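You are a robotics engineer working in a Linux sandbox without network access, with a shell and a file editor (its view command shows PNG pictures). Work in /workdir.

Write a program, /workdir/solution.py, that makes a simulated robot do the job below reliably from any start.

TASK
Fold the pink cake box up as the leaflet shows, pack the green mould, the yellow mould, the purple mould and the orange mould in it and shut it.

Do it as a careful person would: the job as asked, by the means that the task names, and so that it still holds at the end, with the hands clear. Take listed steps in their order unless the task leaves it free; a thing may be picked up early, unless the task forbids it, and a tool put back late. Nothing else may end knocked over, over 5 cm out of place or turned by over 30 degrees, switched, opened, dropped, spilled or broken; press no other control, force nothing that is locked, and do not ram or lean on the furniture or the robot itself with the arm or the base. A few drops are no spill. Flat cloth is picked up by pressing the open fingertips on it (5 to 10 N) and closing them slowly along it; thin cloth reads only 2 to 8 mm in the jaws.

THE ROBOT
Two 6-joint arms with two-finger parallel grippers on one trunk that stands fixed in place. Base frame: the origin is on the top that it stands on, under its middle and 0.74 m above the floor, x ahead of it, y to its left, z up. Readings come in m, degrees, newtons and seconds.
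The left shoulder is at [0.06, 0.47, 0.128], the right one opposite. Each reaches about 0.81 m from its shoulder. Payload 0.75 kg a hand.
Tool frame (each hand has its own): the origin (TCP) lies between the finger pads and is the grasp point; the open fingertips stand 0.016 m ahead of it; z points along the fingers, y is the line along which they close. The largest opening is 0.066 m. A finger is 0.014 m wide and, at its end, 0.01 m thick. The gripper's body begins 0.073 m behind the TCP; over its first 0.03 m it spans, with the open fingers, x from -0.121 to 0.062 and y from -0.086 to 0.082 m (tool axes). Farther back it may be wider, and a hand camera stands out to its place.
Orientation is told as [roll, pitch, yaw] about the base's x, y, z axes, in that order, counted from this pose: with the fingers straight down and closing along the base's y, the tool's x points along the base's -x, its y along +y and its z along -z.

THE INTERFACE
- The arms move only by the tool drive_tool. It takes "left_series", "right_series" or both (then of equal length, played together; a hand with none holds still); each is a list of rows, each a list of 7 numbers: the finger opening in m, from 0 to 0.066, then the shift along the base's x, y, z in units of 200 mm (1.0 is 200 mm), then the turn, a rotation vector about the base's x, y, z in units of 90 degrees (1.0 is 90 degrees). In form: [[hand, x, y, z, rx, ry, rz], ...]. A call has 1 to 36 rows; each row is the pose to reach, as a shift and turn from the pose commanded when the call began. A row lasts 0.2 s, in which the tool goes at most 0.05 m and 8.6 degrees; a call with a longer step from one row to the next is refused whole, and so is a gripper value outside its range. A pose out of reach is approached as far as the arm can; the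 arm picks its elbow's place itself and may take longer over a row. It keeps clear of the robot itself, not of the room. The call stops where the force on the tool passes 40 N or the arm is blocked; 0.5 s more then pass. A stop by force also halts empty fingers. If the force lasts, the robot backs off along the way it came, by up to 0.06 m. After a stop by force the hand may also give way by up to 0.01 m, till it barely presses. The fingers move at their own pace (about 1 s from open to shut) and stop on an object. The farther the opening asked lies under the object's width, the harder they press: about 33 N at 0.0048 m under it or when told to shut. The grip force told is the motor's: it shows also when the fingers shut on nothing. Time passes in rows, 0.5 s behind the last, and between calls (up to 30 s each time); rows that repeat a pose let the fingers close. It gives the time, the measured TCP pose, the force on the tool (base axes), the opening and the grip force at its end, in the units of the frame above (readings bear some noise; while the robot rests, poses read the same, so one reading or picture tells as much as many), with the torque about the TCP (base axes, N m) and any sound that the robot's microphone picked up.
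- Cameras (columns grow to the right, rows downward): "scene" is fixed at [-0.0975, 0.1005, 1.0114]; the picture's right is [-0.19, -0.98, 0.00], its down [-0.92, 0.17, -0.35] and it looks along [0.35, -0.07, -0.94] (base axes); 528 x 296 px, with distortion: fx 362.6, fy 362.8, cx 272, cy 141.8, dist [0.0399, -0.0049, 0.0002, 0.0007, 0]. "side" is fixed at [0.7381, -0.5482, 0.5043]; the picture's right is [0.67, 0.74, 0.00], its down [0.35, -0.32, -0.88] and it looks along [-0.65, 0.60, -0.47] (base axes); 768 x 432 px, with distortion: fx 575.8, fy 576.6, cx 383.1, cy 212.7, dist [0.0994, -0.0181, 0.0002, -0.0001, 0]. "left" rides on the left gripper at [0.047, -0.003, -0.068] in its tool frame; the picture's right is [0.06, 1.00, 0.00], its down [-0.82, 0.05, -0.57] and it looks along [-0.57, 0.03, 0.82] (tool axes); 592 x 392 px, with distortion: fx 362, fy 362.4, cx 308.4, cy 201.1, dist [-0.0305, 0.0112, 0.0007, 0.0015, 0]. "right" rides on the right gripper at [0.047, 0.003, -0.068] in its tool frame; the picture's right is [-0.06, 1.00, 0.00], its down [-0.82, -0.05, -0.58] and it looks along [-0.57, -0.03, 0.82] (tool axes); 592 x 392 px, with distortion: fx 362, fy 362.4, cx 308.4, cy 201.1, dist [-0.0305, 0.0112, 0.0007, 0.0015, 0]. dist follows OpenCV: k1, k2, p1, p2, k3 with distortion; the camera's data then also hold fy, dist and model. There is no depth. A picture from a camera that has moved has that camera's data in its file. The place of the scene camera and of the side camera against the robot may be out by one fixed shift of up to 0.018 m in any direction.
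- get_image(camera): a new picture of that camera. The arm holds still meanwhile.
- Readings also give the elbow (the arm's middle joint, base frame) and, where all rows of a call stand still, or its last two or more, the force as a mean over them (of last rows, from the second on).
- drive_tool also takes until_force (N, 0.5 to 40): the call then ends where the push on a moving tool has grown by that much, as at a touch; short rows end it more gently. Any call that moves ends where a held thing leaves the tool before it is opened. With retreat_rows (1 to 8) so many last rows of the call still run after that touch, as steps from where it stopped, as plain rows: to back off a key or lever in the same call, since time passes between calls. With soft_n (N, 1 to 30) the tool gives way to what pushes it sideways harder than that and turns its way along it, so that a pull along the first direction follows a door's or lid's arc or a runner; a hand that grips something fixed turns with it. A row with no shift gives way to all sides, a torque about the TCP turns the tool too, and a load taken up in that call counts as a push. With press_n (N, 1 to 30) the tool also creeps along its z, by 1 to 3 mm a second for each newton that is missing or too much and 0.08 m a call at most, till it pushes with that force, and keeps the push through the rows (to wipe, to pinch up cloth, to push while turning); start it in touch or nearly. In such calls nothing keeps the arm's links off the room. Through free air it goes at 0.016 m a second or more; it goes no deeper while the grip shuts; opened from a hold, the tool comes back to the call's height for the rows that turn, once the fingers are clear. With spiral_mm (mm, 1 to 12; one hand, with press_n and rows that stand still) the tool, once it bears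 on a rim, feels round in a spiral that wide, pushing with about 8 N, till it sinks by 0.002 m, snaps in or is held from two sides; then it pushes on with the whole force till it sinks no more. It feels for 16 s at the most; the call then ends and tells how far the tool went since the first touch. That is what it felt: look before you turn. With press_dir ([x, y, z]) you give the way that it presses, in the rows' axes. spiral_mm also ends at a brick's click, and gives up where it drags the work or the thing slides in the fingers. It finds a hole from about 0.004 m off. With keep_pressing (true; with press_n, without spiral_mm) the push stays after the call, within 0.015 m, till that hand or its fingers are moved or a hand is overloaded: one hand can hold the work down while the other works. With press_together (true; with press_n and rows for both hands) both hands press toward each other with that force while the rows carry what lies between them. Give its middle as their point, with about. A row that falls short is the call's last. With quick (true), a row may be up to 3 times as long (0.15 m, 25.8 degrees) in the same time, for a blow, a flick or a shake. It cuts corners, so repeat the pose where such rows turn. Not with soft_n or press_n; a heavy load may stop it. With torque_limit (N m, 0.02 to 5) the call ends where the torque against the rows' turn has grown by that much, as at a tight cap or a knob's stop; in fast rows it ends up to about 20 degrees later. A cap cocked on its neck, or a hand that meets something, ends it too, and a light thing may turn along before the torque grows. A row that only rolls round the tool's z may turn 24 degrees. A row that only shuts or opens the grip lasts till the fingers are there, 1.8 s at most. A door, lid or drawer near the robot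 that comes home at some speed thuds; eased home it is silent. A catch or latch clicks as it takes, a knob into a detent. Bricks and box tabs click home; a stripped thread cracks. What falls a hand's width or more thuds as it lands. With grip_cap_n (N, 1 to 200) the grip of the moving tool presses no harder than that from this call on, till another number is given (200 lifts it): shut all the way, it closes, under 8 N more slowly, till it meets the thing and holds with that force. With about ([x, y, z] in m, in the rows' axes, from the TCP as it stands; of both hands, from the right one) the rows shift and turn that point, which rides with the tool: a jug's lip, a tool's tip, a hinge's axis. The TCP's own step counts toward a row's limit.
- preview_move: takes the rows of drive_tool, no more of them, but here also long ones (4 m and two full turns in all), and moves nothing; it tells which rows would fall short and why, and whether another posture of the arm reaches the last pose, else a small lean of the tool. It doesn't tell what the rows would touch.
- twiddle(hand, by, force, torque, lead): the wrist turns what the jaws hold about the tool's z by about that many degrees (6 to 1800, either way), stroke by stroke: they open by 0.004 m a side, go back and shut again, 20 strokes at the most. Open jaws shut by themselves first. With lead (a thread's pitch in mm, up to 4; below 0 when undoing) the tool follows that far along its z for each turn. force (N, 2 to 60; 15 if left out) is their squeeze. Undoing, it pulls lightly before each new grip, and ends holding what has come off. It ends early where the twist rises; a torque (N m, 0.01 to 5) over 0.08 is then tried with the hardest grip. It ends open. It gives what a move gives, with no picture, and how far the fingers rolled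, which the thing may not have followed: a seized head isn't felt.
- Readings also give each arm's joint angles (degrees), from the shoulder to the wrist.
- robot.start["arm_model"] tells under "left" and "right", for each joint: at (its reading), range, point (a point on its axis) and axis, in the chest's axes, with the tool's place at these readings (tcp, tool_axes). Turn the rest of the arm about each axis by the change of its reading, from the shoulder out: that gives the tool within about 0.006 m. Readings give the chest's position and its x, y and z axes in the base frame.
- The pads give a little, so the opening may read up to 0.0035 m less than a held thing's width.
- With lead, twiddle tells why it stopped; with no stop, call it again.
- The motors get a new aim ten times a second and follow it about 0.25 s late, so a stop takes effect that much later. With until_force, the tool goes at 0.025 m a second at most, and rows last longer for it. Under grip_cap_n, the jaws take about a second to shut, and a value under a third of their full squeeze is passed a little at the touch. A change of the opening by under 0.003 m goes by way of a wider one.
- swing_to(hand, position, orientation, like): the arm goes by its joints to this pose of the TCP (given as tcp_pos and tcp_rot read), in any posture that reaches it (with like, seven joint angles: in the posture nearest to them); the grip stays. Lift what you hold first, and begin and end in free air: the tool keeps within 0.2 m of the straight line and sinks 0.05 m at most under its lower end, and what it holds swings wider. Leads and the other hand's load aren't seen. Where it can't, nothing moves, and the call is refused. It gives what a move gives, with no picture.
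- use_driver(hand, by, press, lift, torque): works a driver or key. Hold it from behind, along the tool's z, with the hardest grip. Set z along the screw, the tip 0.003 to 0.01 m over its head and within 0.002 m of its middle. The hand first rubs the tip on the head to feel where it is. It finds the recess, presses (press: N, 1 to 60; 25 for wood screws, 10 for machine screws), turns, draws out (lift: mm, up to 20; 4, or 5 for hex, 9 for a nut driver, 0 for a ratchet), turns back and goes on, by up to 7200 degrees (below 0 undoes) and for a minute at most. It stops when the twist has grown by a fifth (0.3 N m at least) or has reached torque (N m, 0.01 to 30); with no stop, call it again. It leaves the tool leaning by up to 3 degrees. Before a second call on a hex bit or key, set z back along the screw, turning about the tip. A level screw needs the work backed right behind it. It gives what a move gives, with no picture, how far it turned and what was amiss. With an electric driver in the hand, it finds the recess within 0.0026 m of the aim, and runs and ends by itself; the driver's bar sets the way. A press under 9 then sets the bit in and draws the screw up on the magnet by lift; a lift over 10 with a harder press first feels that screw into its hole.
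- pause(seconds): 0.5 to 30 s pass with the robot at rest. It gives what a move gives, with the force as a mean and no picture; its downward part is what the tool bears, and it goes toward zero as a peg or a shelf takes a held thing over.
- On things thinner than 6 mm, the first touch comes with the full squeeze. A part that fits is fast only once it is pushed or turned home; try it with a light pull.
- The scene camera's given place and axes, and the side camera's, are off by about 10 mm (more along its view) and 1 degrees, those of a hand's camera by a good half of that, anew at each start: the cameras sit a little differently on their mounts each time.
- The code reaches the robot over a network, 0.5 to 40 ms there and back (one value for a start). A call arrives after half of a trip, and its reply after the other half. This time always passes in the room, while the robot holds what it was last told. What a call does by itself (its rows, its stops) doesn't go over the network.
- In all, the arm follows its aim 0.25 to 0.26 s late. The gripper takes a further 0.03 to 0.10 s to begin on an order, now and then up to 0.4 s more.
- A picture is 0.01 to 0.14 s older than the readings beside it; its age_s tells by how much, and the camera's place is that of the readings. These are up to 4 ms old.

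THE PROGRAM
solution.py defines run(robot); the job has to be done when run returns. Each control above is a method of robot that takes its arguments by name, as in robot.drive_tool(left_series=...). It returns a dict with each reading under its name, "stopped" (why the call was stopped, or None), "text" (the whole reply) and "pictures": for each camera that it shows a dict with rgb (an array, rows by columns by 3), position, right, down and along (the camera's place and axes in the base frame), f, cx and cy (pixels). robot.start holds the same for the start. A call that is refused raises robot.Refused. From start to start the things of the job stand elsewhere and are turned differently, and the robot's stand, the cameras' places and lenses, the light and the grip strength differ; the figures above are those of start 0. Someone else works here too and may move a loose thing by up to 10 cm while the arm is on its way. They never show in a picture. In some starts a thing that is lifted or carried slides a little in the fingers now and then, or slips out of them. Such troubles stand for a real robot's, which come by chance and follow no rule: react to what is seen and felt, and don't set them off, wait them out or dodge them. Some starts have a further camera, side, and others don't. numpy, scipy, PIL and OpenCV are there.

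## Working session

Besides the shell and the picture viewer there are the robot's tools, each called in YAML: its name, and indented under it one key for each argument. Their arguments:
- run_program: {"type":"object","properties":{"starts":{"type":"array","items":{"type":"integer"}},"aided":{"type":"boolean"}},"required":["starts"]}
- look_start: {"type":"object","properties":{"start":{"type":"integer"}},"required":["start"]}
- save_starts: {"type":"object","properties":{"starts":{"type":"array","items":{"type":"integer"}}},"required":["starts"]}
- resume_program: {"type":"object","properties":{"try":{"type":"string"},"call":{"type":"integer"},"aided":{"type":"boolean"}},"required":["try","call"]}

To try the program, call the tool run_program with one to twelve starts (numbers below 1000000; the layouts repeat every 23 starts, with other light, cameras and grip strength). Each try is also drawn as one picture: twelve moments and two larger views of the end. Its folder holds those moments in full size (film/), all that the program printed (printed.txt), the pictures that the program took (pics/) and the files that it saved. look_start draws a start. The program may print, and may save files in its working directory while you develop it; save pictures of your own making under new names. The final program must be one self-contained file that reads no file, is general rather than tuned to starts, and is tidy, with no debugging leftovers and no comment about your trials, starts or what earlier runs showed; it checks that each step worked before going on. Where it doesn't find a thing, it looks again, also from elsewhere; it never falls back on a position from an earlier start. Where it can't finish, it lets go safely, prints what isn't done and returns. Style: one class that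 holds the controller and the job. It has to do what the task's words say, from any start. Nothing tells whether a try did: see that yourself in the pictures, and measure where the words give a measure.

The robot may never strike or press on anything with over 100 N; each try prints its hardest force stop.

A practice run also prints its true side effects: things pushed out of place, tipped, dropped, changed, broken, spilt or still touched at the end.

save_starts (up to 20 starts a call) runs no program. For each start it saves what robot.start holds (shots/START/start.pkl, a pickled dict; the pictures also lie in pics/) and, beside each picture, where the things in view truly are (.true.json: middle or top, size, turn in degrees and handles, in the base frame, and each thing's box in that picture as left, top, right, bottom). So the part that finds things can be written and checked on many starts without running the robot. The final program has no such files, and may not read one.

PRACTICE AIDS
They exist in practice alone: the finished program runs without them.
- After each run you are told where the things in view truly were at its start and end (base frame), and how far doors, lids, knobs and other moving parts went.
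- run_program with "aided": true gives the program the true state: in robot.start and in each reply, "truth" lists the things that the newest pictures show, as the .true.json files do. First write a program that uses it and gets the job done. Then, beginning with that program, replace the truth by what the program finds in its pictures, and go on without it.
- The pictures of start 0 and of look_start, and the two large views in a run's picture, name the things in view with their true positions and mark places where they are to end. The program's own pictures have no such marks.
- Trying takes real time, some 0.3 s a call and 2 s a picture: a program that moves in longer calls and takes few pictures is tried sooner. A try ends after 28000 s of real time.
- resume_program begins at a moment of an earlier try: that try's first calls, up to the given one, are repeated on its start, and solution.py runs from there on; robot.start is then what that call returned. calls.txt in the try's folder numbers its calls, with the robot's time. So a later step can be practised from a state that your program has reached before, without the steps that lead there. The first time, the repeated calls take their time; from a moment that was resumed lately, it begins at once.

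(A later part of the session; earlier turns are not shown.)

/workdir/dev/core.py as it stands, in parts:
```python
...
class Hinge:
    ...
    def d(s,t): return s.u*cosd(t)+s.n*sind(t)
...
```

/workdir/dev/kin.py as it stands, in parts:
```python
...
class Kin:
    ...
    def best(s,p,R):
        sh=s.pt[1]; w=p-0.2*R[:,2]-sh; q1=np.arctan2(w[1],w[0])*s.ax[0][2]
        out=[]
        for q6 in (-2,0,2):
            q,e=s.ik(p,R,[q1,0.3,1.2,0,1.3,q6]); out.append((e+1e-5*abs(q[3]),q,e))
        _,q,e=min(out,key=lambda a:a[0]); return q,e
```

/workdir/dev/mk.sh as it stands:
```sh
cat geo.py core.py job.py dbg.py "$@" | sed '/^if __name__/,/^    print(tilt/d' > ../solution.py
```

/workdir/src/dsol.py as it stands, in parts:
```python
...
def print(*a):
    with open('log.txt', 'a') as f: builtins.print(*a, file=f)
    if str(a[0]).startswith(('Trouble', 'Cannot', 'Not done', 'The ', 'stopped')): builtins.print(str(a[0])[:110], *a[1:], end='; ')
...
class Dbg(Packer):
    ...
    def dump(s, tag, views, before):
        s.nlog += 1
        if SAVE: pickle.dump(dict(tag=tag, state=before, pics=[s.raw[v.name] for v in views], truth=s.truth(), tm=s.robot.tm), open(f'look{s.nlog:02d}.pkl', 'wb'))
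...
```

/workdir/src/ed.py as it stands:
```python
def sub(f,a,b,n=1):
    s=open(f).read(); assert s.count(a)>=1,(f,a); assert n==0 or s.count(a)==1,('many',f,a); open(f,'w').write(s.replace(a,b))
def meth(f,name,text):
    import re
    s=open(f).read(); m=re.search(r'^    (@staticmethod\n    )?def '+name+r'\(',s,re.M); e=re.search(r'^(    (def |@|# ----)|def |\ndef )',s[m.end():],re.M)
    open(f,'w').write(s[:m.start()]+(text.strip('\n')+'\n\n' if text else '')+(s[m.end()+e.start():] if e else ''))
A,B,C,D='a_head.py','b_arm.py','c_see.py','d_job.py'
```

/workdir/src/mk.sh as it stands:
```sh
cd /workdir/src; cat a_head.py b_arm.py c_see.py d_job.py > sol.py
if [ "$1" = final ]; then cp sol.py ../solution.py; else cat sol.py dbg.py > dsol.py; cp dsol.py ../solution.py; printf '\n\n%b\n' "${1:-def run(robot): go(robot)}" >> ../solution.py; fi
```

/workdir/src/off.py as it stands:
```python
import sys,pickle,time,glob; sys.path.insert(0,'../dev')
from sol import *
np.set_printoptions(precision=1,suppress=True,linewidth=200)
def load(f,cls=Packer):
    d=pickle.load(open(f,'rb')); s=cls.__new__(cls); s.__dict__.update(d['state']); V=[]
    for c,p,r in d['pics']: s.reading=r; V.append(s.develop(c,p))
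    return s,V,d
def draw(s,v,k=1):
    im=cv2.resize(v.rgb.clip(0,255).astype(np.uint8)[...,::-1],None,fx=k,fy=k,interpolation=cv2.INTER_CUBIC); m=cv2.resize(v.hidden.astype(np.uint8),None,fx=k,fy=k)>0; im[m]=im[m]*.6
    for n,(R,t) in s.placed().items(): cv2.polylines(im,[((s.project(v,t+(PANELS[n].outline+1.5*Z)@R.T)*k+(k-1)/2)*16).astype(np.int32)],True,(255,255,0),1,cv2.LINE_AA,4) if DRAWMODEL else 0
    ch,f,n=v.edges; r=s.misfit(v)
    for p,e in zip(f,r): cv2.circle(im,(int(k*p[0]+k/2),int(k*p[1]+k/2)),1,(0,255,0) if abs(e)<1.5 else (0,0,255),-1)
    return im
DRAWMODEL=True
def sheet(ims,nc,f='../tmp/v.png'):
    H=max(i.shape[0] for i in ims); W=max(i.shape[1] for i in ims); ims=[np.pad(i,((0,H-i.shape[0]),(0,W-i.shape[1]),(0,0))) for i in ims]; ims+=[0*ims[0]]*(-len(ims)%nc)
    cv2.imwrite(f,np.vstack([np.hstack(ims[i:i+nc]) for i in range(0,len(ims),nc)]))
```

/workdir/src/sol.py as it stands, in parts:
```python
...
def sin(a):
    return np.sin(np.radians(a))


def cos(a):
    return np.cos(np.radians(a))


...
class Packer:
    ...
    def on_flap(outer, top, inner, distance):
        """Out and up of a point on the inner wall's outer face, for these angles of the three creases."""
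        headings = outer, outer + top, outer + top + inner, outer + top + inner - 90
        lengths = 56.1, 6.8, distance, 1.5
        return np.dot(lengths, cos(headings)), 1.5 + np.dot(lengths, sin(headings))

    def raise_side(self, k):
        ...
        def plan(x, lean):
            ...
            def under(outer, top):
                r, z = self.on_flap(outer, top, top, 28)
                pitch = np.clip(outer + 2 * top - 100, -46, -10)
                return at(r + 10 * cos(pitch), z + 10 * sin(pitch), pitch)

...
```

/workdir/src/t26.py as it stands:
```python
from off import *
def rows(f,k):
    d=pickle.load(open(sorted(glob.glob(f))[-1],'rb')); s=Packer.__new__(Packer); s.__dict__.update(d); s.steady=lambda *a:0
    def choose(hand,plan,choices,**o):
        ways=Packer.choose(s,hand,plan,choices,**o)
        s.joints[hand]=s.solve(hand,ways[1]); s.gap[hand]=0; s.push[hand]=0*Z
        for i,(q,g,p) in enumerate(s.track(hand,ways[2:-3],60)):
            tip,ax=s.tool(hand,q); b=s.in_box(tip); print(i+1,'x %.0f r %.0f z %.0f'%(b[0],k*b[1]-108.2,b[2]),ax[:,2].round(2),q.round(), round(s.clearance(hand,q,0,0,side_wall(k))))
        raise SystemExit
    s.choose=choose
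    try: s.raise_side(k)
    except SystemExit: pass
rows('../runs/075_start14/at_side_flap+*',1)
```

```bash
cd /workdir/src; export OMP_NUM_THREADS=1
python3 - <<'E'
from ed import *
sub(D,"r, z = self.on_flap(outer, top, top, 28)","r, z = self.on_flap(outer, top, top, np.interp(outer, (55, 90), (33, 28)))")
sub(D,"np.clip(outer + 2 * top - 100, -46, -10)","np.clip(outer + 2 * top - 125, -46, -10)")
E
python3 t26.py 2>&1 | head -30; sh mk.sh; python3 t26.py; cat t22.py; python3 -c "
import pickle; d=pickle.load(open('/workdir/tmp/traces.pkl','rb')); print(d.keys()); print(d[list(d)[0]])"; grep -n "guide" -A8 ../runs/074_start9/*.py 2>/dev/null | head -30; ls ../runs/074_start9 | grep -v pkl | grep -v '^s[0-9]'
```

```text
1 x 15 r 77 z 50 [-0.3 -0.7 -0.7] [ 39.  18. 113.  63.  52. -14.] 42
2 x 15 r 73 z 55 [-0.3 -0.6 -0.7] [ 41.  18. 110.  54.  52.  -3.] 47
3 x 15 r 69 z 60 [-0.2 -0.5 -0.8] [ 43.  18. 106.  46.  54.   8.] 53
4 x 15 r 65 z 65 [-0.2 -0.5 -0.8] [ 46.  18. 101.  38.  56.  18.] 59
5 x 15 r 60 z 69 [-0.2 -0.4 -0.9] [48. 20. 96. 31. 60. 27.] 56
6 x 15 r 55 z 73 [-0.2 -0.3 -0.9] [50. 22. 90. 24. 65. 34.] 52
7 x 15 r 50 z 77 [-0.2 -0.2 -0.9] [52. 24. 84. 19. 71. 40.] 48
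8 x 15 r 42 z 80 [-0.2 -0.2 -1. ] [53. 26. 81. 18. 74. 43.] 43
9 x 15 r 33 z 83 [-0.2 -0.1 -1. ] [54. 28. 77. 17. 76. 45.] 39
10 x 15 r 24 z 84 [-0.2 -0.1 -1. ] [55. 29. 74. 17. 77. 46.] 34
11 x 15 r 15 z 84 [-0.2 -0.1 -1. ] [56. 31. 72. 17. 78. 47.] 31
12 x 15 r 7 z 83 [-0.2 -0.1 -1. ] [56. 32. 69. 17. 79. 48.] 27
13 x 15 r -2 z 82 [-0.2 -0.1 -1. ] [57. 34. 67. 16. 79. 48.] 18
14 x 15 r -10 z 79 [-0.2 -0.1 -1. ] [58. 35. 65. 16. 80. 49.] 10
15 x 15 r -18 z 76 [-0.2 -0.1 -1. ] [58. 37. 63. 16. 80. 50.] 1
16 x 15 r -20 z 69 [-0.2 -0.1 -1. ] [58. 38. 63. 16. 79. 50.] -1
17 x 15 r -23 z 62 [-0.2 -0.1 -1. ] [58. 38. 62. 17. 79. 50.] 0
1 x 15 r 80 z 54 [-0.3 -0.7 -0.7] [ 38.  18. 114.  63.  53. -13.] 46
2 x 15 r 73 z 61 [-0.3 -0.7 -0.7] [ 39.  17. 112.  62.  53. -11.] 53
3 x 15 r 65 z 68 [-0.3 -0.7 -0.7] [ 40.  17. 111.  61.  53.  -9.] 59
4 x 15 r 57 z 73 [-0.3 -0.6 -0.7] [ 42.  17. 107.  55.  53.   0.] 57
5 x 15 r 49 z 78 [-0.2 -0.6 -0.8] [ 45.  18. 103.  48.  54.   9.] 51
6 x 15 r 43 z 81 [-0.2 -0.5 -0.8] [47. 19. 98. 40. 57. 18.] 47
7 x 15 r 37 z 83 [-0.2 -0.4 -0.9] [49. 21. 93. 33. 60. 27.] 43
8 x 15 r 32 z 85 [-0.2 -0.3 -0.9] [51. 23. 87. 27. 65. 34.] 41
9 x 15 r 23 z 86 [-0.2 -0.2 -0.9] [54. 27. 79. 21. 71. 41.] 36
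10 x 15 r 14 z 87 [-0.2 -0.1 -1. ] [56. 31. 71. 17. 79. 47.] 33
11 x 15 r 5 z 85 [-0.2 -0.1 -1. ] [56. 32. 69. 17. 79. 48.] 26
12 x 15 r -3 z 83 [-0.2 -0.1 -1. ] [57. 34. 66. 16. 80. 49.] 17
13 x 15 r -11 z 79 [-0.2 -0.1 -1. ] [58. 35. 65. 16. 80. 49.] 9
14 x 15 r -18 z 76 [-0.2 -0.1 -1. ] [58. 37. 63. 16. 80. 50.] 1
15 x 15 r -20 z 69 [-0.2 -0.1 -1. ] [58. 38. 63. 16. 79. 50.] -1
16 x 15 r -23 z 62 [-0.2 -0.1 -1. ] [58. 38. 62. 17. 79. 50.] 0
from off import *
def show(f,step,*a,**pre):
    d=pickle.load(open(sorted(glob.glob(f))[0],'rb')); s=Packer.__new__(Packer); s.__dict__.update(d); s.steady=lambda *a:0; s.est.update(pre)
    print(f,[round(s.est[k]) for k in (*POSE,'back','lid','tuck')], s.holder)
    def choose(hand,plan,choices,part=slice(None),margin=0,room=0,skip=2,**o):
        for c in choices:
            q=None; m=[]; Q=[]
            for w in plan(*c)[part]:
                q=s.solve(hand,w,q); Q.append(q); m.append((s.margin(hand,q),s.clearance(hand,q,w.gap,skip,**o)))
            m=np.array(m).round().astype(int); print(c,'margin',m[:,0],'room',m[:,1],Q[m[:,0].argmin()].round())
        print(s.limits[hand]); raise SystemExit
    s.choose=choose
    try: getattr(s,step)(*a)
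    except SystemExit: pass
    return s
if __name__=='__main__':
    show('../runs/074_start12/at_wing+*','fold_wing',1); show('../runs/073_start12/at_wing+*','fold_wing',1); show('../runs/074_start15/at_wing+*','fold_wing',1)
dict_keys(['074_start10', '074_start11', '074_start13', '074_start15', '074_start18', '074_start19', '074_start20', '074_start21', '074_start22', '074_start7', '074_start9', '075_start0', '075_start1', '075_start12', '075_start2', '075_start3', '075_start32', '075_start35', '075_start5', '075_start6', '075_start8', '075_start9'])
[[ -1.  70.   0.  -2.  -1.]
 [ -1.  80.   0.  -2.  -1.]
 [ 13.  95.   0.  -2.  -2.]
 [ 21. 101.   0.  -5.  -1.]
 [ 32. 101.   1.  -5.  -2.]
 [ 42. 120.   5.   3.   2.]
 [ 56. 112.   1.   2.   2.]
 [ 68. 104.  -5.   2.   1.]
 [ 73. 101.  -4.   2.   2.]
 [ 78.  99.  -4.   2.   2.]
 [ 85.  94.  -5.  -3.  -2.]
 [ 91.  88.  -4.  -2.  -3.]]
1490:            guide = [(start, tuck, 24, 16, 0), (start, tuck + 10, 24, 18, 3), (12, 92, 26, 22, 5), (25, 94, 32, 31, 5),
1491-                     (36, 92, 37, 38, 4), (44, 116, 37, 39, 3)]
1492-        else:
1493:            guide = [(start, tuck + 6, 35, 36, 0), (start, 116, 36, 38, 0)]
1494:        guide += [row for row in ((58, 116, 36, 39, 3), (66, 114, 31, 38, 3), (73, 108, 22, 38, 3), (79, 100, 12, 38, 3))
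1495-                  if row[0] > start]
1496-
1497-        def plan(y, side):
1498-            def astride(lid, tuck, on_tuck, on_lid, press):
1499-                angles = dict(back=91.4, lid=lid, tuck=tuck)
1500-                a, b = (self.on_panel(name, x, y, 0, angles)[0]
1501-                        for name, x in (('tuck', -215 - on_tuck), ('lid', on_lid - 215)))
1502-                return Way((a + b) / 2, frame(np.cross(self.turned(Y), a - b), side * (a - b)), norm(a - b),
--
1509:            ways = [on_top(start, 0)] if start > 68 else [*[astride(*row) for row in guide], on_top(83, 5)]
1510-            return [moved(backed(ways[0], 15), 25 * Z), *ways, on_top(89, 6)]
1511-
1512-        ways = self.choose(LEFT, plan, product((30, 50), (1, -1)), touch=('lid', 'tuck'))
1513-        self.travel(LEFT, ways[0])
1514-        self.move(LEFT, *ways[1:], speed=45)
1515-        self.wait(12)
1516-        self.move(LEFT, moved(ways[-1], 0), moved(ways[-1], 90 * Z), speed=30)
1517-        self.est.update(back=90, lid=90, tuck=90)
calls.txt
film
film.png
log.txt
pics
printed.txt
solution.py
```

```bash
mkdir -p /workdir/tmp/sim && cd /workdir/tmp/sim && cat > sim.py <<'E'
import numpy as np, pickle
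R=np.pi/180
def geo(lid,tuck,ot,ol):
    L=(lid+1.4)*R; T=L+tuck*R; H=np.array([-52.7,57.9]); u=np.array([np.sin(L),np.cos(L)]); v=np.array([np.sin(T),np.cos(T)])
    A=H+104.5*u; a=A+ot*v+1.5*np.array([-v[1],v[0]]); b=A-ol*u+1.5*np.array([-u[1],u[0]])
    d=a-b; return np.array([*(a+b)/2,np.arctan2(d[1],d[0]),np.hypot(*d)])
def ways(g): return np.array([[*geo(*r[:4]),r[4]] for r in g])
HEAD=[(0,70,24,16,0),(0,80,24,18,3),(12,92,26,22,5),(25,94,32,31,5),(36,92,37,38,4)]
OLD=HEAD+[(44,116,37,39,3),(58,116,36,39,3),(66,114,31,38,3),(73,108,22,38,3),(79,100,12,38,3)]
NEW=HEAD+[(44,130,37,39,3),(56,130,37,39,3),(66,124,33,38,3),(73,112,23,38,3),(79,100,12,38,3)]
# params: name, mean, sd (log if flagged)
P=[('yl',np.log(120),.5),('hl',0.3,.4),('pk',.3,.3),('th0',25,6),('kt',np.log(2.),.5),('mut',np.log(.5),.3),('muf',np.log(.8),.3),('dx',0,2.),('dz',0,2.),('dg',0,1.5),('K',np.log(1.3),.3),('W',np.log(1.2),.3),('er',20,5),('wf',.15,.15),('kb',np.log(3.),.5)]
M0=np.array([p[1] for p in P]); S0=np.array([p[2] for p in P])
def sim(W,p,n=260,hold=120):
    # W: (ways,5,N)
    yl,hl,pk,th0,kt,mut,muf,dx,dz,dg,K,Wt,er,wf,kb=p.T
    yl,kt,mut,muf,K,Wt,kb=map(np.exp,(yl,kt,mut,muf,K,Wt,kb)); N=len(p); z=lambda:np.zeros(N)
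    xb,l,t,ex,ez,s1,s2,sb,tl,bx=z(),z(),z()+70*R,z(),z(),z(),z(),z(),z(),z(); tt=z(); out=[]; kc=4.; tmax=t.copy()
    er=np.clip(er,8,40); last=None; prev=W[0].copy(); prev[1]+=12; prev[0]+=6
    for w in W:
        for i in range(n+hold):
            c=prev+(w-prev)*min(1,(i+1)/n)
            wx,wz=np.cos(c[2]),np.sin(c[2]); g=(c[3]+dg)/2; cx=c[0]+dx+ex; cz=c[1]+dz+ez
            L=l+1.4*R; ux,uz=np.sin(L),np.cos(L); vx,vz=np.sin(L+t),np.cos(L+t); hx=xb+bx-52.7
            p1x,p1z=cx-g*wx-hx,cz-g*wz-57.9; a1=p1x*ux+p1z*uz; pen1=1.5-(-p1x*uz+p1z*ux)
            Ax,Az=104.5*ux,104.5*uz; p2x,p2z=cx+g*wx-hx-Ax,cz+g*wz-57.9-Az; a2=p2x*vx+p2z*vz; pen2=1.5-(-p2x*vz+p2z*vx)
            Ex,Ez=50*vx-1.5*vz,50*vz+1.5*vx; pe=(Ex-p2x)*wx+(Ez-p2z)*wz; end=(a2>50)
            n2x,n2z=np.where(end,wx,-vz),np.where(end,wz,vx); pen2=np.where(end,pe,pen2); q2x,q2z=np.where(end,Ex,p2x),np.where(end,Ez,p2z)
            N1=kc*np.clip(pen1,0,20)*(a1<105); N2=kc*np.clip(pen2,0,20)*(a2>-1)*(pen2<8)
            t2=np.where(end,(p2x-Ex)*wz-(p2z-Ez)*wx,a2); t2x,t2z=np.where(end,wz,vx),np.where(end,-wx,vz)
            if last is not None:
                s1=np.clip(s1+kc*(a1-last[0]),-muf*N1,muf*N1); s2=np.clip(s2+kc*(t2-last[1])*(end==last[2]),-muf*N2,muf*N2)
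            last=a1,t2,end
            f1x,f1z=N1*uz+s1*ux,-N1*ux+s1*uz; f2x,f2z=-N2*n2x+s2*t2x,-N2*n2z+s2*t2z
            Tt=q2z*f2x-q2x*f2z; Tl=p1z*f1x-p1x*f1z+(q2z+Az)*f2x-(q2x+Ax)*f2z
            Fx,Fz=f1x+f2x,f1z+f2z
            dl=(Tl-tl)*2.2e-6*4; dt=(Tt-tt)*3e-5; dxb=.06*(Fx-sb); dbx=.06*(Fx-kb*bx)
            l=l+dl; t=t+dt; xb=xb+dxb; bx=bx+dbx; lim=mut*np.clip(Wt-Fz,0,None); sb=np.clip(sb+4*dxb,-lim,lim)
            ld=l/R; Y=yl*(1+hl*(ld-30)/60+pk*np.exp(-((ld-th0)/10)**2)+wf*np.clip((ld-25)/15,0,1)*0)
            tl=np.clip(tl+yl/er*dl/R,-Y,Y)
            td=t/R; tt=np.minimum(tt+kt*dt/R,kt*(50+.405*(td-120))-kt*wf*20)
            ex=ex+.06*(-Fx-K*ex); ez=ez+.06*(-Fz-c[4]-K*ez); tmax=np.maximum(tmax,t)
        prev=w; out.append((l/R,t/R,xb,ex,ez,tmax/R))
    return np.array(out)  # ways,6,N
if __name__=='__main__':
    import time; np.set_printoptions(precision=0,suppress=True,linewidth=200)
    t0=time.time(); p=M0[None].repeat(3,0); p[:,0]+=(-.5,0,.5); o=sim(ways(OLD)[...,None].repeat(3,2),p); print(time.time()-t0)
    for i in range(3): print(o[:,:5,i].T)
E
export OMP_NUM_THREADS=1; python3 sim.py
```

```text
1.4391965866088867
[[  1.   1.  15.  30.  40.  49.  62.  68.  75.  81.]
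 [ 70.  80.  94.  94.  91. 107. 103. 102.  91.  77.]
 [  1.   1.   1.   1.   1.  -4.  -6.  -6.  -6.  -6.]
 [ -0.   0.   0.   0.   0.   1.   1.   0.  -0.  -0.]
 [  0.  -1.  -2.  -2.  -2.  -1.  -1.  -1.  -1.  -1.]]
[[  1.   1.  14.  26.  35.  43.  57.  64.  71.  77.]
 [ 70.  81.  94.  97.  94. 115. 115. 114. 108.  99.]
 [  1.   1.   1.   1.   1.   1.   1.   1.   1.   1.]
 [ -0.   0.   0.   0.  -0.   1.   0.  -0.   0.   0.]
 [  0.  -1.  -2.  -2.  -1.  -0.  -0.  -0.   0.   0.]]
[[  0.   0.  13.  23.  33.  42.  55.  63.  70.  76.]
 [ 70.  81.  95.  98.  95. 115. 115. 114. 107.  97.]
 [  1.   1.   1.   1.   1.   1.   1.   1.   1.   1.]
 [ -0.   0.  -0.  -1.  -1.   0.   0.   0.   0.   1.]
 [  0.  -1.  -2.  -1.   0.   1.   1.   1.   1.   1.]]
```

```bash
cd /workdir/tmp/sim && cat > fit.py <<'E'
from sim import *
import sys,time
np.set_printoptions(precision=0,suppress=True,linewidth=200)
d=pickle.load(open('../traces.pkl','rb')); keys=list(d); half=int(sys.argv[1]); keys=keys[half::2]; n=160; rng=np.random.default_rng(half)
W=np.concatenate([ways(OLD if k[:3]=='074' else NEW)[...,None].repeat(n,2) for k in keys],2)
D=np.concatenate([d[k][:10,:5,None].repeat(n,2) for k in keys],2)
M=np.tile(M0,(len(keys),1)); M[:,0]+=.5; M[:,5]-=.3; C=np.tile(np.diag(S0**2),(len(keys),1,1)); best=[[] for k in keys]; Mp=M[0].copy()
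for it in range(22):
    p=np.concatenate([rng.multivariate_normal(m,c,n) for m,c in zip(M,C)]); o=sim(W,p)
    r=(o[:,:3]-D[:,:3])/np.array([2,3,2])[:,None]; cost=np.nan_to_num(np.log1p(r**2/4).sum((0,1))*4,nan=1e9)+(((p-Mp)/S0)**2).sum(1)*.5
    for j in range(len(keys)):
        s=slice(j*n,j*n+n); best[j]=sorted(best[j][:8]+list(zip(cost[s],range(it*n,it*n+n),p[s],o[:,:,s].transpose(2,0,1))),key=lambda b:b[0])[:24]
        E=np.array([b[2] for b in best[j]]); dE=E-M[j]; C[j]=.55*C[j]+.45*dE.T@dE/len(E); M[j]=E[:16].mean(0)
for k,b in zip(keys,best):
    print(k,round(b[0][0]),' '.join(f'{q[0]}={np.exp(v) if q[0] in "yl kt mut muf K W kb".split() else v:.2f}' for q,v in zip(P,b[0][2])))
    print('   sim',' '.join('%.0f/%.0f/%.0f'%tuple(r[:3]) for r in b[0][3][2:])); print('   obs',' '.join('%.0f/%.0f/%.0f'%tuple(r[:3]) for r in d[k][2:10]))
pickle.dump({k:np.array([x[2] for x in b]) for k,b in zip(keys,best)},open(f'fit{half}.pkl','wb'))
E
export OMP_NUM_THREADS=1; time (python3 fit.py 0 > f0.txt & python3 fit.py 1 > f1.txt; wait); cat f0.txt f1.txt
```

```text
074_start10 30 yl=201.13 hl=-0.51 pk=0.58 th0=27.55 kt=1.15 mut=0.31 muf=1.21 dx=-2.50 dz=0.48 dg=-0.91 K=1.50 W=1.18 er=18.49 wf=0.20 kb=3.59
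   sim 13/98/1 21/101/1 31/97/1 40/116/0 57/114/-2 65/112/-2 72/105/-2 79/94/-3
   obs 13/95/0 21/101/0 32/101/1 42/120/5 56/112/1 68/104/-5 73/101/-4 78/99/-4
074_start13 12 yl=195.76 hl=0.52 pk=0.27 th0=23.13 kt=1.44 mut=0.27 muf=0.54 dx=0.37 dz=0.04 dg=-0.16 K=1.29 W=1.17 er=19.18 wf=0.12 kb=3.10
   sim 12/97/2 21/102/4 29/104/7 38/122/7 53/122/7 61/121/7 69/117/7 74/112/7
   obs 11/97/0 22/104/2 31/105/4 40/123/7 53/121/7 62/122/8 68/117/8 73/112/8
074_start18 14 yl=191.48 hl=0.33 pk=0.36 th0=23.80 kt=1.78 mut=0.24 muf=0.64 dx=0.02 dz=0.30 dg=0.54 K=1.36 W=1.20 er=18.41 wf=0.11 kb=2.61
   sim 13/95/2 22/100/3 30/101/5 39/120/5 53/119/5 62/118/5 69/112/5 75/105/4
   obs 13/94/0 22/104/0 31/104/4 40/116/5 55/119/6 63/117/6 68/112/5 74/104/6
074_start20 13 yl=220.48 hl=0.42 pk=0.25 th0=24.77 kt=1.40 mut=0.31 muf=0.54 dx=-0.16 dz=-0.89 dg=-0.11 K=1.17 W=1.22 er=19.61 wf=0.14 kb=2.94
   sim 12/100/1 21/103/4 29/105/6 38/123/6 53/122/6 62/121/6 69/117/6 75/112/6
   obs 11/103/0 21/102/1 30/105/3 39/125/8 54/121/6 62/122/6 69/117/7 73/112/7
074_start22 39 yl=221.52 hl=-0.44 pk=0.37 th0=26.13 kt=1.08 mut=0.23 muf=1.51 dx=-2.45 dz=0.08 dg=-0.35 K=1.24 W=1.06 er=17.57 wf=0.20 kb=2.67
   sim 13/100/1 19/108/6 27/102/6 36/120/5 55/117/1 64/115/-0 71/108/-1 78/98/-1
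   obs 11/99/-1 20/110/3 28/107/6 37/126/10 55/126/7 67/111/0 72/101/-2 78/99/-2
074_start9 46 yl=349.81 hl=-0.96 pk=0.44 th0=24.11 kt=1.46 mut=0.44 muf=1.55 dx=0.04 dz=0.43 dg=0.52 K=1.34 W=1.50 er=18.47 wf=0.16 kb=3.43
   sim 12/96/1 20/98/2 31/89/1 41/107/0 58/103/-3 67/98/-5 75/84/-7 81/76/-7
   obs 13/95/0 22/100/0 33/102/2 42/116/4 61/104/-3 62/96/-4 75/73/-8 80/70/-8
075_start1 16 yl=197.61 hl=0.37 pk=0.19 th0=24.69 kt=1.19 mut=0.32 muf=0.54 dx=-1.32 dz=0.76 dg=-0.15 K=1.32 W=1.19 er=19.16 wf=0.16 kb=2.78
   sim 11/97/1 20/102/3 28/104/6 37/134/5 50/134/5 61/129/5 68/120/5 75/113/5
   obs 11/98/0 21/106/0 31/103/1 36/132/6 51/137/7 61/130/6 69/118/5 73/113/5
075_start2 31 yl=125.38 hl=0.30 pk=0.23 th0=26.12 kt=1.03 mut=0.24 muf=0.33 dx=-1.94 dz=-1.31 dg=1.93 K=1.80 W=1.13 er=18.90 wf=0.05 kb=2.84
   sim 12/99/1 20/106/5 25/111/11 31/139/13 34/139/25 31/133/42 20/129/54 12/132/61
   obs 11/102/2 19/105/2 26/107/7 33/141/16 30/134/26 31/137/44 20/129/54 13/131/62
075_start32 17 yl=199.25 hl=0.19 pk=0.47 th0=28.01 kt=1.60 mut=0.24 muf=0.54 dx=-1.18 dz=0.71 dg=-0.07 K=1.42 W=1.16 er=20.04 wf=0.13 kb=2.55
   sim 13/95/1 21/102/3 27/105/7 36/135/7 49/135/7 60/131/7 68/121/7 74/115/6
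   obs 13/95/0 21/102/0 30/106/5 35/133/11 50/138/9 64/130/7 68/123/7 73/114/6
075_start5 26 yl=261.69 hl=0.37 pk=0.40 th0=23.92 kt=1.60 mut=0.27 muf=0.55 dx=0.00 dz=0.22 dg=0.30 K=1.83 W=1.34 er=18.75 wf=0.12 kb=4.37
   sim 11/96/2 19/104/6 23/111/14 29/138/15 41/138/16 55/137/15 64/130/15 71/128/15
   obs 12/95/0 21/101/1 24/113/12 29/140/18 42/140/18 58/138/16 64/132/15 62/126/15
075_start8 35 yl=199.00 hl=0.51 pk=0.34 th0=24.46 kt=1.34 mut=0.23 muf=0.51 dx=1.21 dz=1.05 dg=-1.69 K=1.47 W=1.19 er=21.35 wf=0.13 kb=3.04
   sim 12/96/2 21/102/6 27/107/11 36/138/11 48/138/11 60/134/11 67/126/10 73/122/10
   obs 12/96/1 21/101/1 32/105/4 37/147/14 49/140/13 62/136/11 67/127/11 68/120/11
074_start11 26 yl=151.06 hl=-0.30 pk=0.52 th0=27.32 kt=0.78 mut=0.33 muf=1.54 dx=-3.05 dz=1.04 dg=-1.10 K=1.47 W=1.13 er=20.12 wf=0.19 kb=3.27
   sim 13/98/1 22/102/1 32/95/0 41/115/0 57/112/-3 65/111/-3 72/103/-4 79/91/-4
   obs 13/96/0 22/101/0 33/99/0 44/116/1 58/113/-1 66/103/-6 73/101/-6 78/99/-6
074_start15 18 yl=161.35 hl=-0.29 pk=0.44 th0=26.13 kt=1.45 mut=0.27 muf=0.68 dx=-0.10 dz=1.45 dg=1.17 K=1.54 W=1.14 er=18.85 wf=0.19 kb=3.10
   sim 13/92/1 22/98/3 31/98/4 39/117/3 54/116/3 63/115/3 70/108/2 77/98/2
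   obs 13/92/0 22/99/0 31/101/4 41/117/6 55/114/4 63/116/5 72/101/1 78/99/1
074_start19 9 yl=262.67 hl=0.26 pk=0.31 th0=25.42 kt=1.46 mut=0.31 muf=0.66 dx=-1.29 dz=-0.51 dg=0.63 K=1.18 W=1.20 er=18.30 wf=0.13 kb=2.53
   sim 11/99/1 19/104/4 25/108/8 34/125/8 50/124/8 59/123/8 67/118/7 73/114/7
   obs 11/100/1 17/104/2 26/108/6 35/125/10 49/125/10 60/123/8 68/118/7 72/113/8
074_start21 21 yl=266.62 hl=0.65 pk=0.49 th0=20.32 kt=1.56 mut=0.26 muf=0.56 dx=-0.41 dz=1.36 dg=-0.25 K=1.27 W=1.02 er=20.78 wf=0.19 kb=4.24
   sim 11/95/2 19/103/6 23/110/13 29/128/14 42/129/15 53/130/14 62/127/14 68/125/14
   obs 12/96/0 19/102/1 25/116/12 32/129/15 42/129/15 55/130/16 61/127/16 65/123/16
074_start7 9 yl=201.35 hl=0.17 pk=0.26 th0=24.52 kt=1.44 mut=0.36 muf=0.63 dx=-0.69 dz=0.19 dg=0.41 K=1.35 W=1.24 er=16.41 wf=0.14 kb=2.69
   sim 12/97/1 21/101/2 32/98/2 40/118/2 55/117/2 63/116/2 70/110/2 76/101/2
   obs 11/97/0 21/102/0 33/100/1 40/119/4 56/117/2 64/119/2 70/107/2 76/100/2
075_start0 13 yl=203.06 hl=0.13 pk=0.41 th0=26.36 kt=1.53 mut=0.28 muf=0.70 dx=0.45 dz=-0.79 dg=1.11 K=1.39 W=1.20 er=17.91 wf=0.13 kb=2.67
   sim 13/97/2 21/101/3 30/101/5 39/131/5 52/131/4 63/126/4 70/115/4 77/105/4
   obs 13/96/0 21/103/2 31/105/4 39/135/8 53/128/6 64/122/4 70/114/5 76/104/5
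075_start12 15 yl=221.57 hl=0.46 pk=0.33 th0=24.82 kt=1.29 mut=0.28 muf=0.59 dx=-0.21 dz=0.75 dg=-0.52 K=1.50 W=1.22 er=20.03 wf=0.12 kb=3.03
   sim 12/96/2 20/102/5 27/107/9 36/136/9 48/136/9 59/132/9 67/123/8 73/118/8
   obs 11/95/0 21/106/3 28/104/4 36/138/11 49/137/11 61/130/9 67/125/8 72/117/9
075_start3 22 yl=217.10 hl=0.29 pk=0.31 th0=28.32 kt=1.26 mut=0.35 muf=0.49 dx=-2.03 dz=0.33 dg=-0.27 K=1.26 W=1.18 er=17.19 wf=0.11 kb=3.06
   sim 10/99/1 19/105/4 26/108/8 34/137/8 48/138/8 59/133/8 67/125/7 73/121/7
   obs 9/100/0 19/109/2 29/107/4 33/135/9 48/139/9 61/136/9 68/130/9 72/116/6
075_start35 25 yl=176.61 hl=0.38 pk=0.35 th0=23.55 kt=1.22 mut=0.24 muf=0.54 dx=0.36 dz=1.51 dg=-0.81 K=1.52 W=1.21 er=21.39 wf=0.14 kb=2.86
   sim 12/94/2 21/101/4 28/105/9 37/136/8 49/136/8 60/132/8 68/123/8 74/118/8
   obs 13/91/0 21/102/1 31/102/2 38/138/10 49/133/9 63/134/9 68/125/10 72/117/10
075_start6 22 yl=240.58 hl=0.34 pk=0.33 th0=25.10 kt=1.49 mut=0.27 muf=0.51 dx=-0.09 dz=-0.09 dg=-0.55 K=1.37 W=1.25 er=20.45 wf=0.15 kb=2.98
   sim 11/98/2 20/104/5 25/110/11 33/138/11 47/139/11 59/135/11 66/127/11 73/123/11
   obs 10/98/0 20/104/1 28/108/7 34/139/13 46/138/13 60/138/13 68/131/11 70/119/11
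075_start9 42 yl=168.52 hl=0.14 pk=0.28 th0=24.10 kt=2.03 mut=0.40 muf=1.19 dx=-3.28 dz=0.69 dg=0.48 K=1.21 W=1.27 er=19.29 wf=0.20 kb=2.57
   sim 13/95/0 28/97/0 37/95/0 47/121/-7 58/120/-8 66/115/-8 72/99/-8 79/82/-8
   obs 13/93/-1 22/99/-1 33/99/0 46/116/-3 59/115/-6 70/103/-9 74/101/-9 79/98/-8
real	2m0.001s
user	3m51.209s
sys	0m0.207s
```

```bash
cd /workdir/tmp/sim && cat > ev.py <<'E'
from sim import *
np.set_printoptions(precision=0,suppress=True,linewidth=220)
F=pickle.load(open('fit0.pkl','rb'))|pickle.load(open('fit1.pkl','rb')); keys=sorted(F)
def ens(m,seed=0,s=.3):
    rng=np.random.default_rng(seed); p=np.concatenate([F[k][:m] for k in keys]); q=p+rng.normal(size=p.shape)*S0*s*(np.arange(len(p))%m>0)[:,None]; return q
def metrics(o):
    l,t=o[:,0],o[:,1]; N=l.shape[1]
    tip=-52.7+104.5*np.sin((l+1.4)*R)+50*np.sin((l+t+1.4)*R); tz=57.9+104.5*np.cos((l+1.4)*R)+50*np.cos((l+t+1.4)*R)
    clear=np.array([51-np.interp(-58,-np.minimum.accumulate(tz[:,i]),tip[:,i]) for i in range(N)])
    return clear,o[-1,5],o[:,2].max(0),l[-2]
def show(g,p,name=''):
    o=sim(ways(g)[...,None].repeat(len(p),2),p); c,m,x,l=metrics(o); q=lambda v:np.percentile(v,(2,10,50,90,98))
    print(name,'gap',ways(g)[2:,3],'clear',q(c),'tmax',q(m),'xmax',q(x),'run',(l<55).mean().round(2),'out',(c<0).mean().round(2))
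if __name__=='__main__':
    p=ens(12); show(OLD,p,'old'); show(NEW,p,'new')
    TAIL=[(66,120,34,39,3),(73,110,23,38,3),(79,100,12,38,3)]
    show(HEAD+[(44,123,37,39,3),(56,123,37,39,3)]+TAIL,p,'mid')
    show(HEAD+[(44,128,43,43,3),(56,128,43,43,3)]+TAIL,p,'deep')
    show(HEAD[:3]+[(22,110,33,33,5),(32,124,40,40,5),(42,128,43,43,3),(56,128,43,43,3)]+TAIL,p,'prog')
    show(HEAD[:3]+[(22,110,33,33,5),(32,124,40,40,5),(42,126,43,43,3),(56,126,43,43,3),(66,124,41,43,3)]+TAIL[1:],p,'prog2')
E
export OMP_NUM_THREADS=1; time python3 ev.py
```

```text
old gap [36. 45. 54. 43. 42. 41. 40. 40.] clear [-2.  7. 14. 50. 51.] tmax [108. 116. 122. 130. 133.] xmax [ 0.  1.  6. 65. 67.] run 0.17 out 0.05
new gap [36. 45. 54. 35. 35. 36. 39. 40.] clear [ 9. 17. 21. 50. 51.] tmax [121. 129. 134. 140. 141.] xmax [ 0.  1.  6. 65. 67.] run 0.16 out 0.01
mid gap [36. 45. 54. 39. 39. 39. 39. 40.] clear [ 3. 12. 17. 50. 51.] tmax [114. 122. 128. 135. 136.] xmax [ 0.  1.  6. 65. 67.] run 0.16 out 0.01
deep gap [36. 45. 54. 40. 40. 39. 39. 40.] clear [ 5. 15. 21. 51. 52.] tmax [117. 122. 130. 134. 136.] xmax [ 0.  1.  6. 66. 67.] run 0.25 out 0.01
prog gap [36. 40. 40. 40. 40. 39. 39. 40.] clear [ 4. 15. 18. 20. 51.] tmax [122. 125. 128. 131. 133.] xmax [ 0.  1.  2.  5. 66.] run 0.07 out 0.01
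prog2 gap [36. 40. 40. 42. 42. 42. 39. 40.] clear [ 4. 15. 17. 19. 51.] tmax [121. 124. 127. 130. 133.] xmax [ 0.  1.  2.  6. 66.] run 0.08 out 0.01
real	0m12.099s
user	0m12.036s
sys	0m0.036s
```

```bash
cd /workdir/tmp/sim && cat > opt.py <<'E'
from ev import *
import sys
seed=int(sys.argv[1]); rng=np.random.default_rng(seed)
G0=np.array(HEAD[:2]+[(12,95,27,24,5),(22,110,33,33,5),(32,124,40,40,5),(42,128,43,43,3),(56,128,43,43,3),(66,122,36,40,3),(73,110,23,38,3),(79,100,12,38,3)],float)
S=np.zeros_like(G0); S[2:8]=(1.5,4,3,3,1.5); G=G0.copy(); Sg=S.copy(); n=40
for it in range(16):
    p=ens(5,seed*100+it,.35); N=len(p); Gs=G+Sg*rng.normal(size=(n,*G.shape)); Gs[0]=G
    o=sim(np.concatenate([ways(g)[...,None].repeat(N,2) for g in Gs],2),np.tile(p,(n,1))); c,m,x,l=metrics(o)
    cost=((l<55)*3+(l>=55)*(np.clip(14-c,0,20)**2/60+np.clip(m-131,0,20)**2/30+np.clip(x-6,0,20)**2/200)).reshape(n,N).mean(1)+(((Gs-G0)/np.where(S>0,S,1))**2).sum((1,2))*.002
    E=Gs[np.argsort(cost)[:8]]; Sg=.75*Sg+.25*np.sqrt(((E-G)**2).mean(0)); G=E.mean(0)
print(G); show(G,ens(12),'opt'); show(G,ens(12,1,.6),'optwide'); show(G0,ens(12,1,.6),'g0wide'); show(NEW,ens(12,1,.6),'newwide')
E
export OMP_NUM_THREADS=1; time (python3 opt.py 0 > o0.txt & python3 opt.py 1 > o1.txt; wait); cat o0.txt o1.txt
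```

```text
[[  0.  70.  24.  16.   0.]
 [  0.  80.  24.  18.   3.]
 [ 10.  96.  26.  24.   4.]
 [ 23. 117.  29.  31.   4.]
 [ 33. 128.  32.  35.   5.]
 [ 45. 126.  41.  42.   3.]
 [ 57. 129.  43.  43.   4.]
 [ 66. 123.  39.  39.   3.]
 [ 73. 110.  23.  38.   3.]
 [ 79. 100.  12.  38.   3.]]
opt gap [36. 34. 32. 40. 40. 40. 39. 40.] clear [13. 16. 19. 21. 25.] tmax [124. 126. 128. 130. 135.] xmax [ 0.  1.  2.  4. 14.] run 0.02 out 0.01
optwide gap [36. 34. 32. 40. 40. 40. 39. 40.] clear [-2. 15. 19. 23. 51.] tmax [118. 125. 128. 134. 143.] xmax [ 0.  1.  2.  6. 66.] run 0.09 out 0.03
g0wide gap [37. 40. 40. 40. 40. 40. 39. 40.] clear [-7. 14. 18. 50. 51.] tmax [114. 124. 128. 132. 135.] xmax [ 0.  1.  2. 64. 67.] run 0.15 out 0.03
newwide gap [36. 45. 54. 35. 35. 36. 39. 40.] clear [ 1. 16. 21. 51. 52.] tmax [113. 125. 132. 138. 141.] xmax [ 0.  1.  5. 65. 67.] run 0.22 out 0.02
[[  0.  70.  24.  16.   0.]
 [  0.  80.  24.  18.   3.]
 [ 11.  99.  28.  23.   5.]
 [ 21. 112.  28.  32.   6.]
 [ 32. 127.  33.  34.   6.]
 [ 43. 126.  39.  42.   4.]
 [ 56. 129.  45.  43.   4.]
 [ 66. 122.  36.  42.   3.]
 [ 73. 110.  23.  38.   3.]
 [ 79. 100.  12.  38.   3.]]
opt gap [36. 36. 33. 40. 41. 41. 39. 40.] clear [12. 15. 17. 19. 24.] tmax [125. 126. 129. 131. 135.] xmax [ 0.  1.  2.  4. 12.] run 0.02 out 0.01
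optwide gap [36. 36. 33. 40. 41. 41. 39. 40.] clear [-3. 14. 17. 21. 51.] tmax [118. 126. 128. 136. 143.] xmax [ 0.  1.  2.  9. 66.] run 0.09 out 0.03
g0wide gap [37. 40. 40. 40. 40. 40. 39. 40.] clear [-7. 14. 18. 50. 51.] tmax [114. 124. 128. 132. 135.] xmax [ 0.  1.  2. 64. 67.] run 0.15 out 0.03
newwide gap [36. 45. 54. 35. 35. 36. 39. 40.] clear [ 1. 16. 21. 51. 52.] tmax [113. 125. 132. 138. 141.] xmax [ 0.  1.  5. 65. 67.] run 0.22 out 0.02
real	2m41.794s
user	5m11.304s
sys	0m0.496s
```

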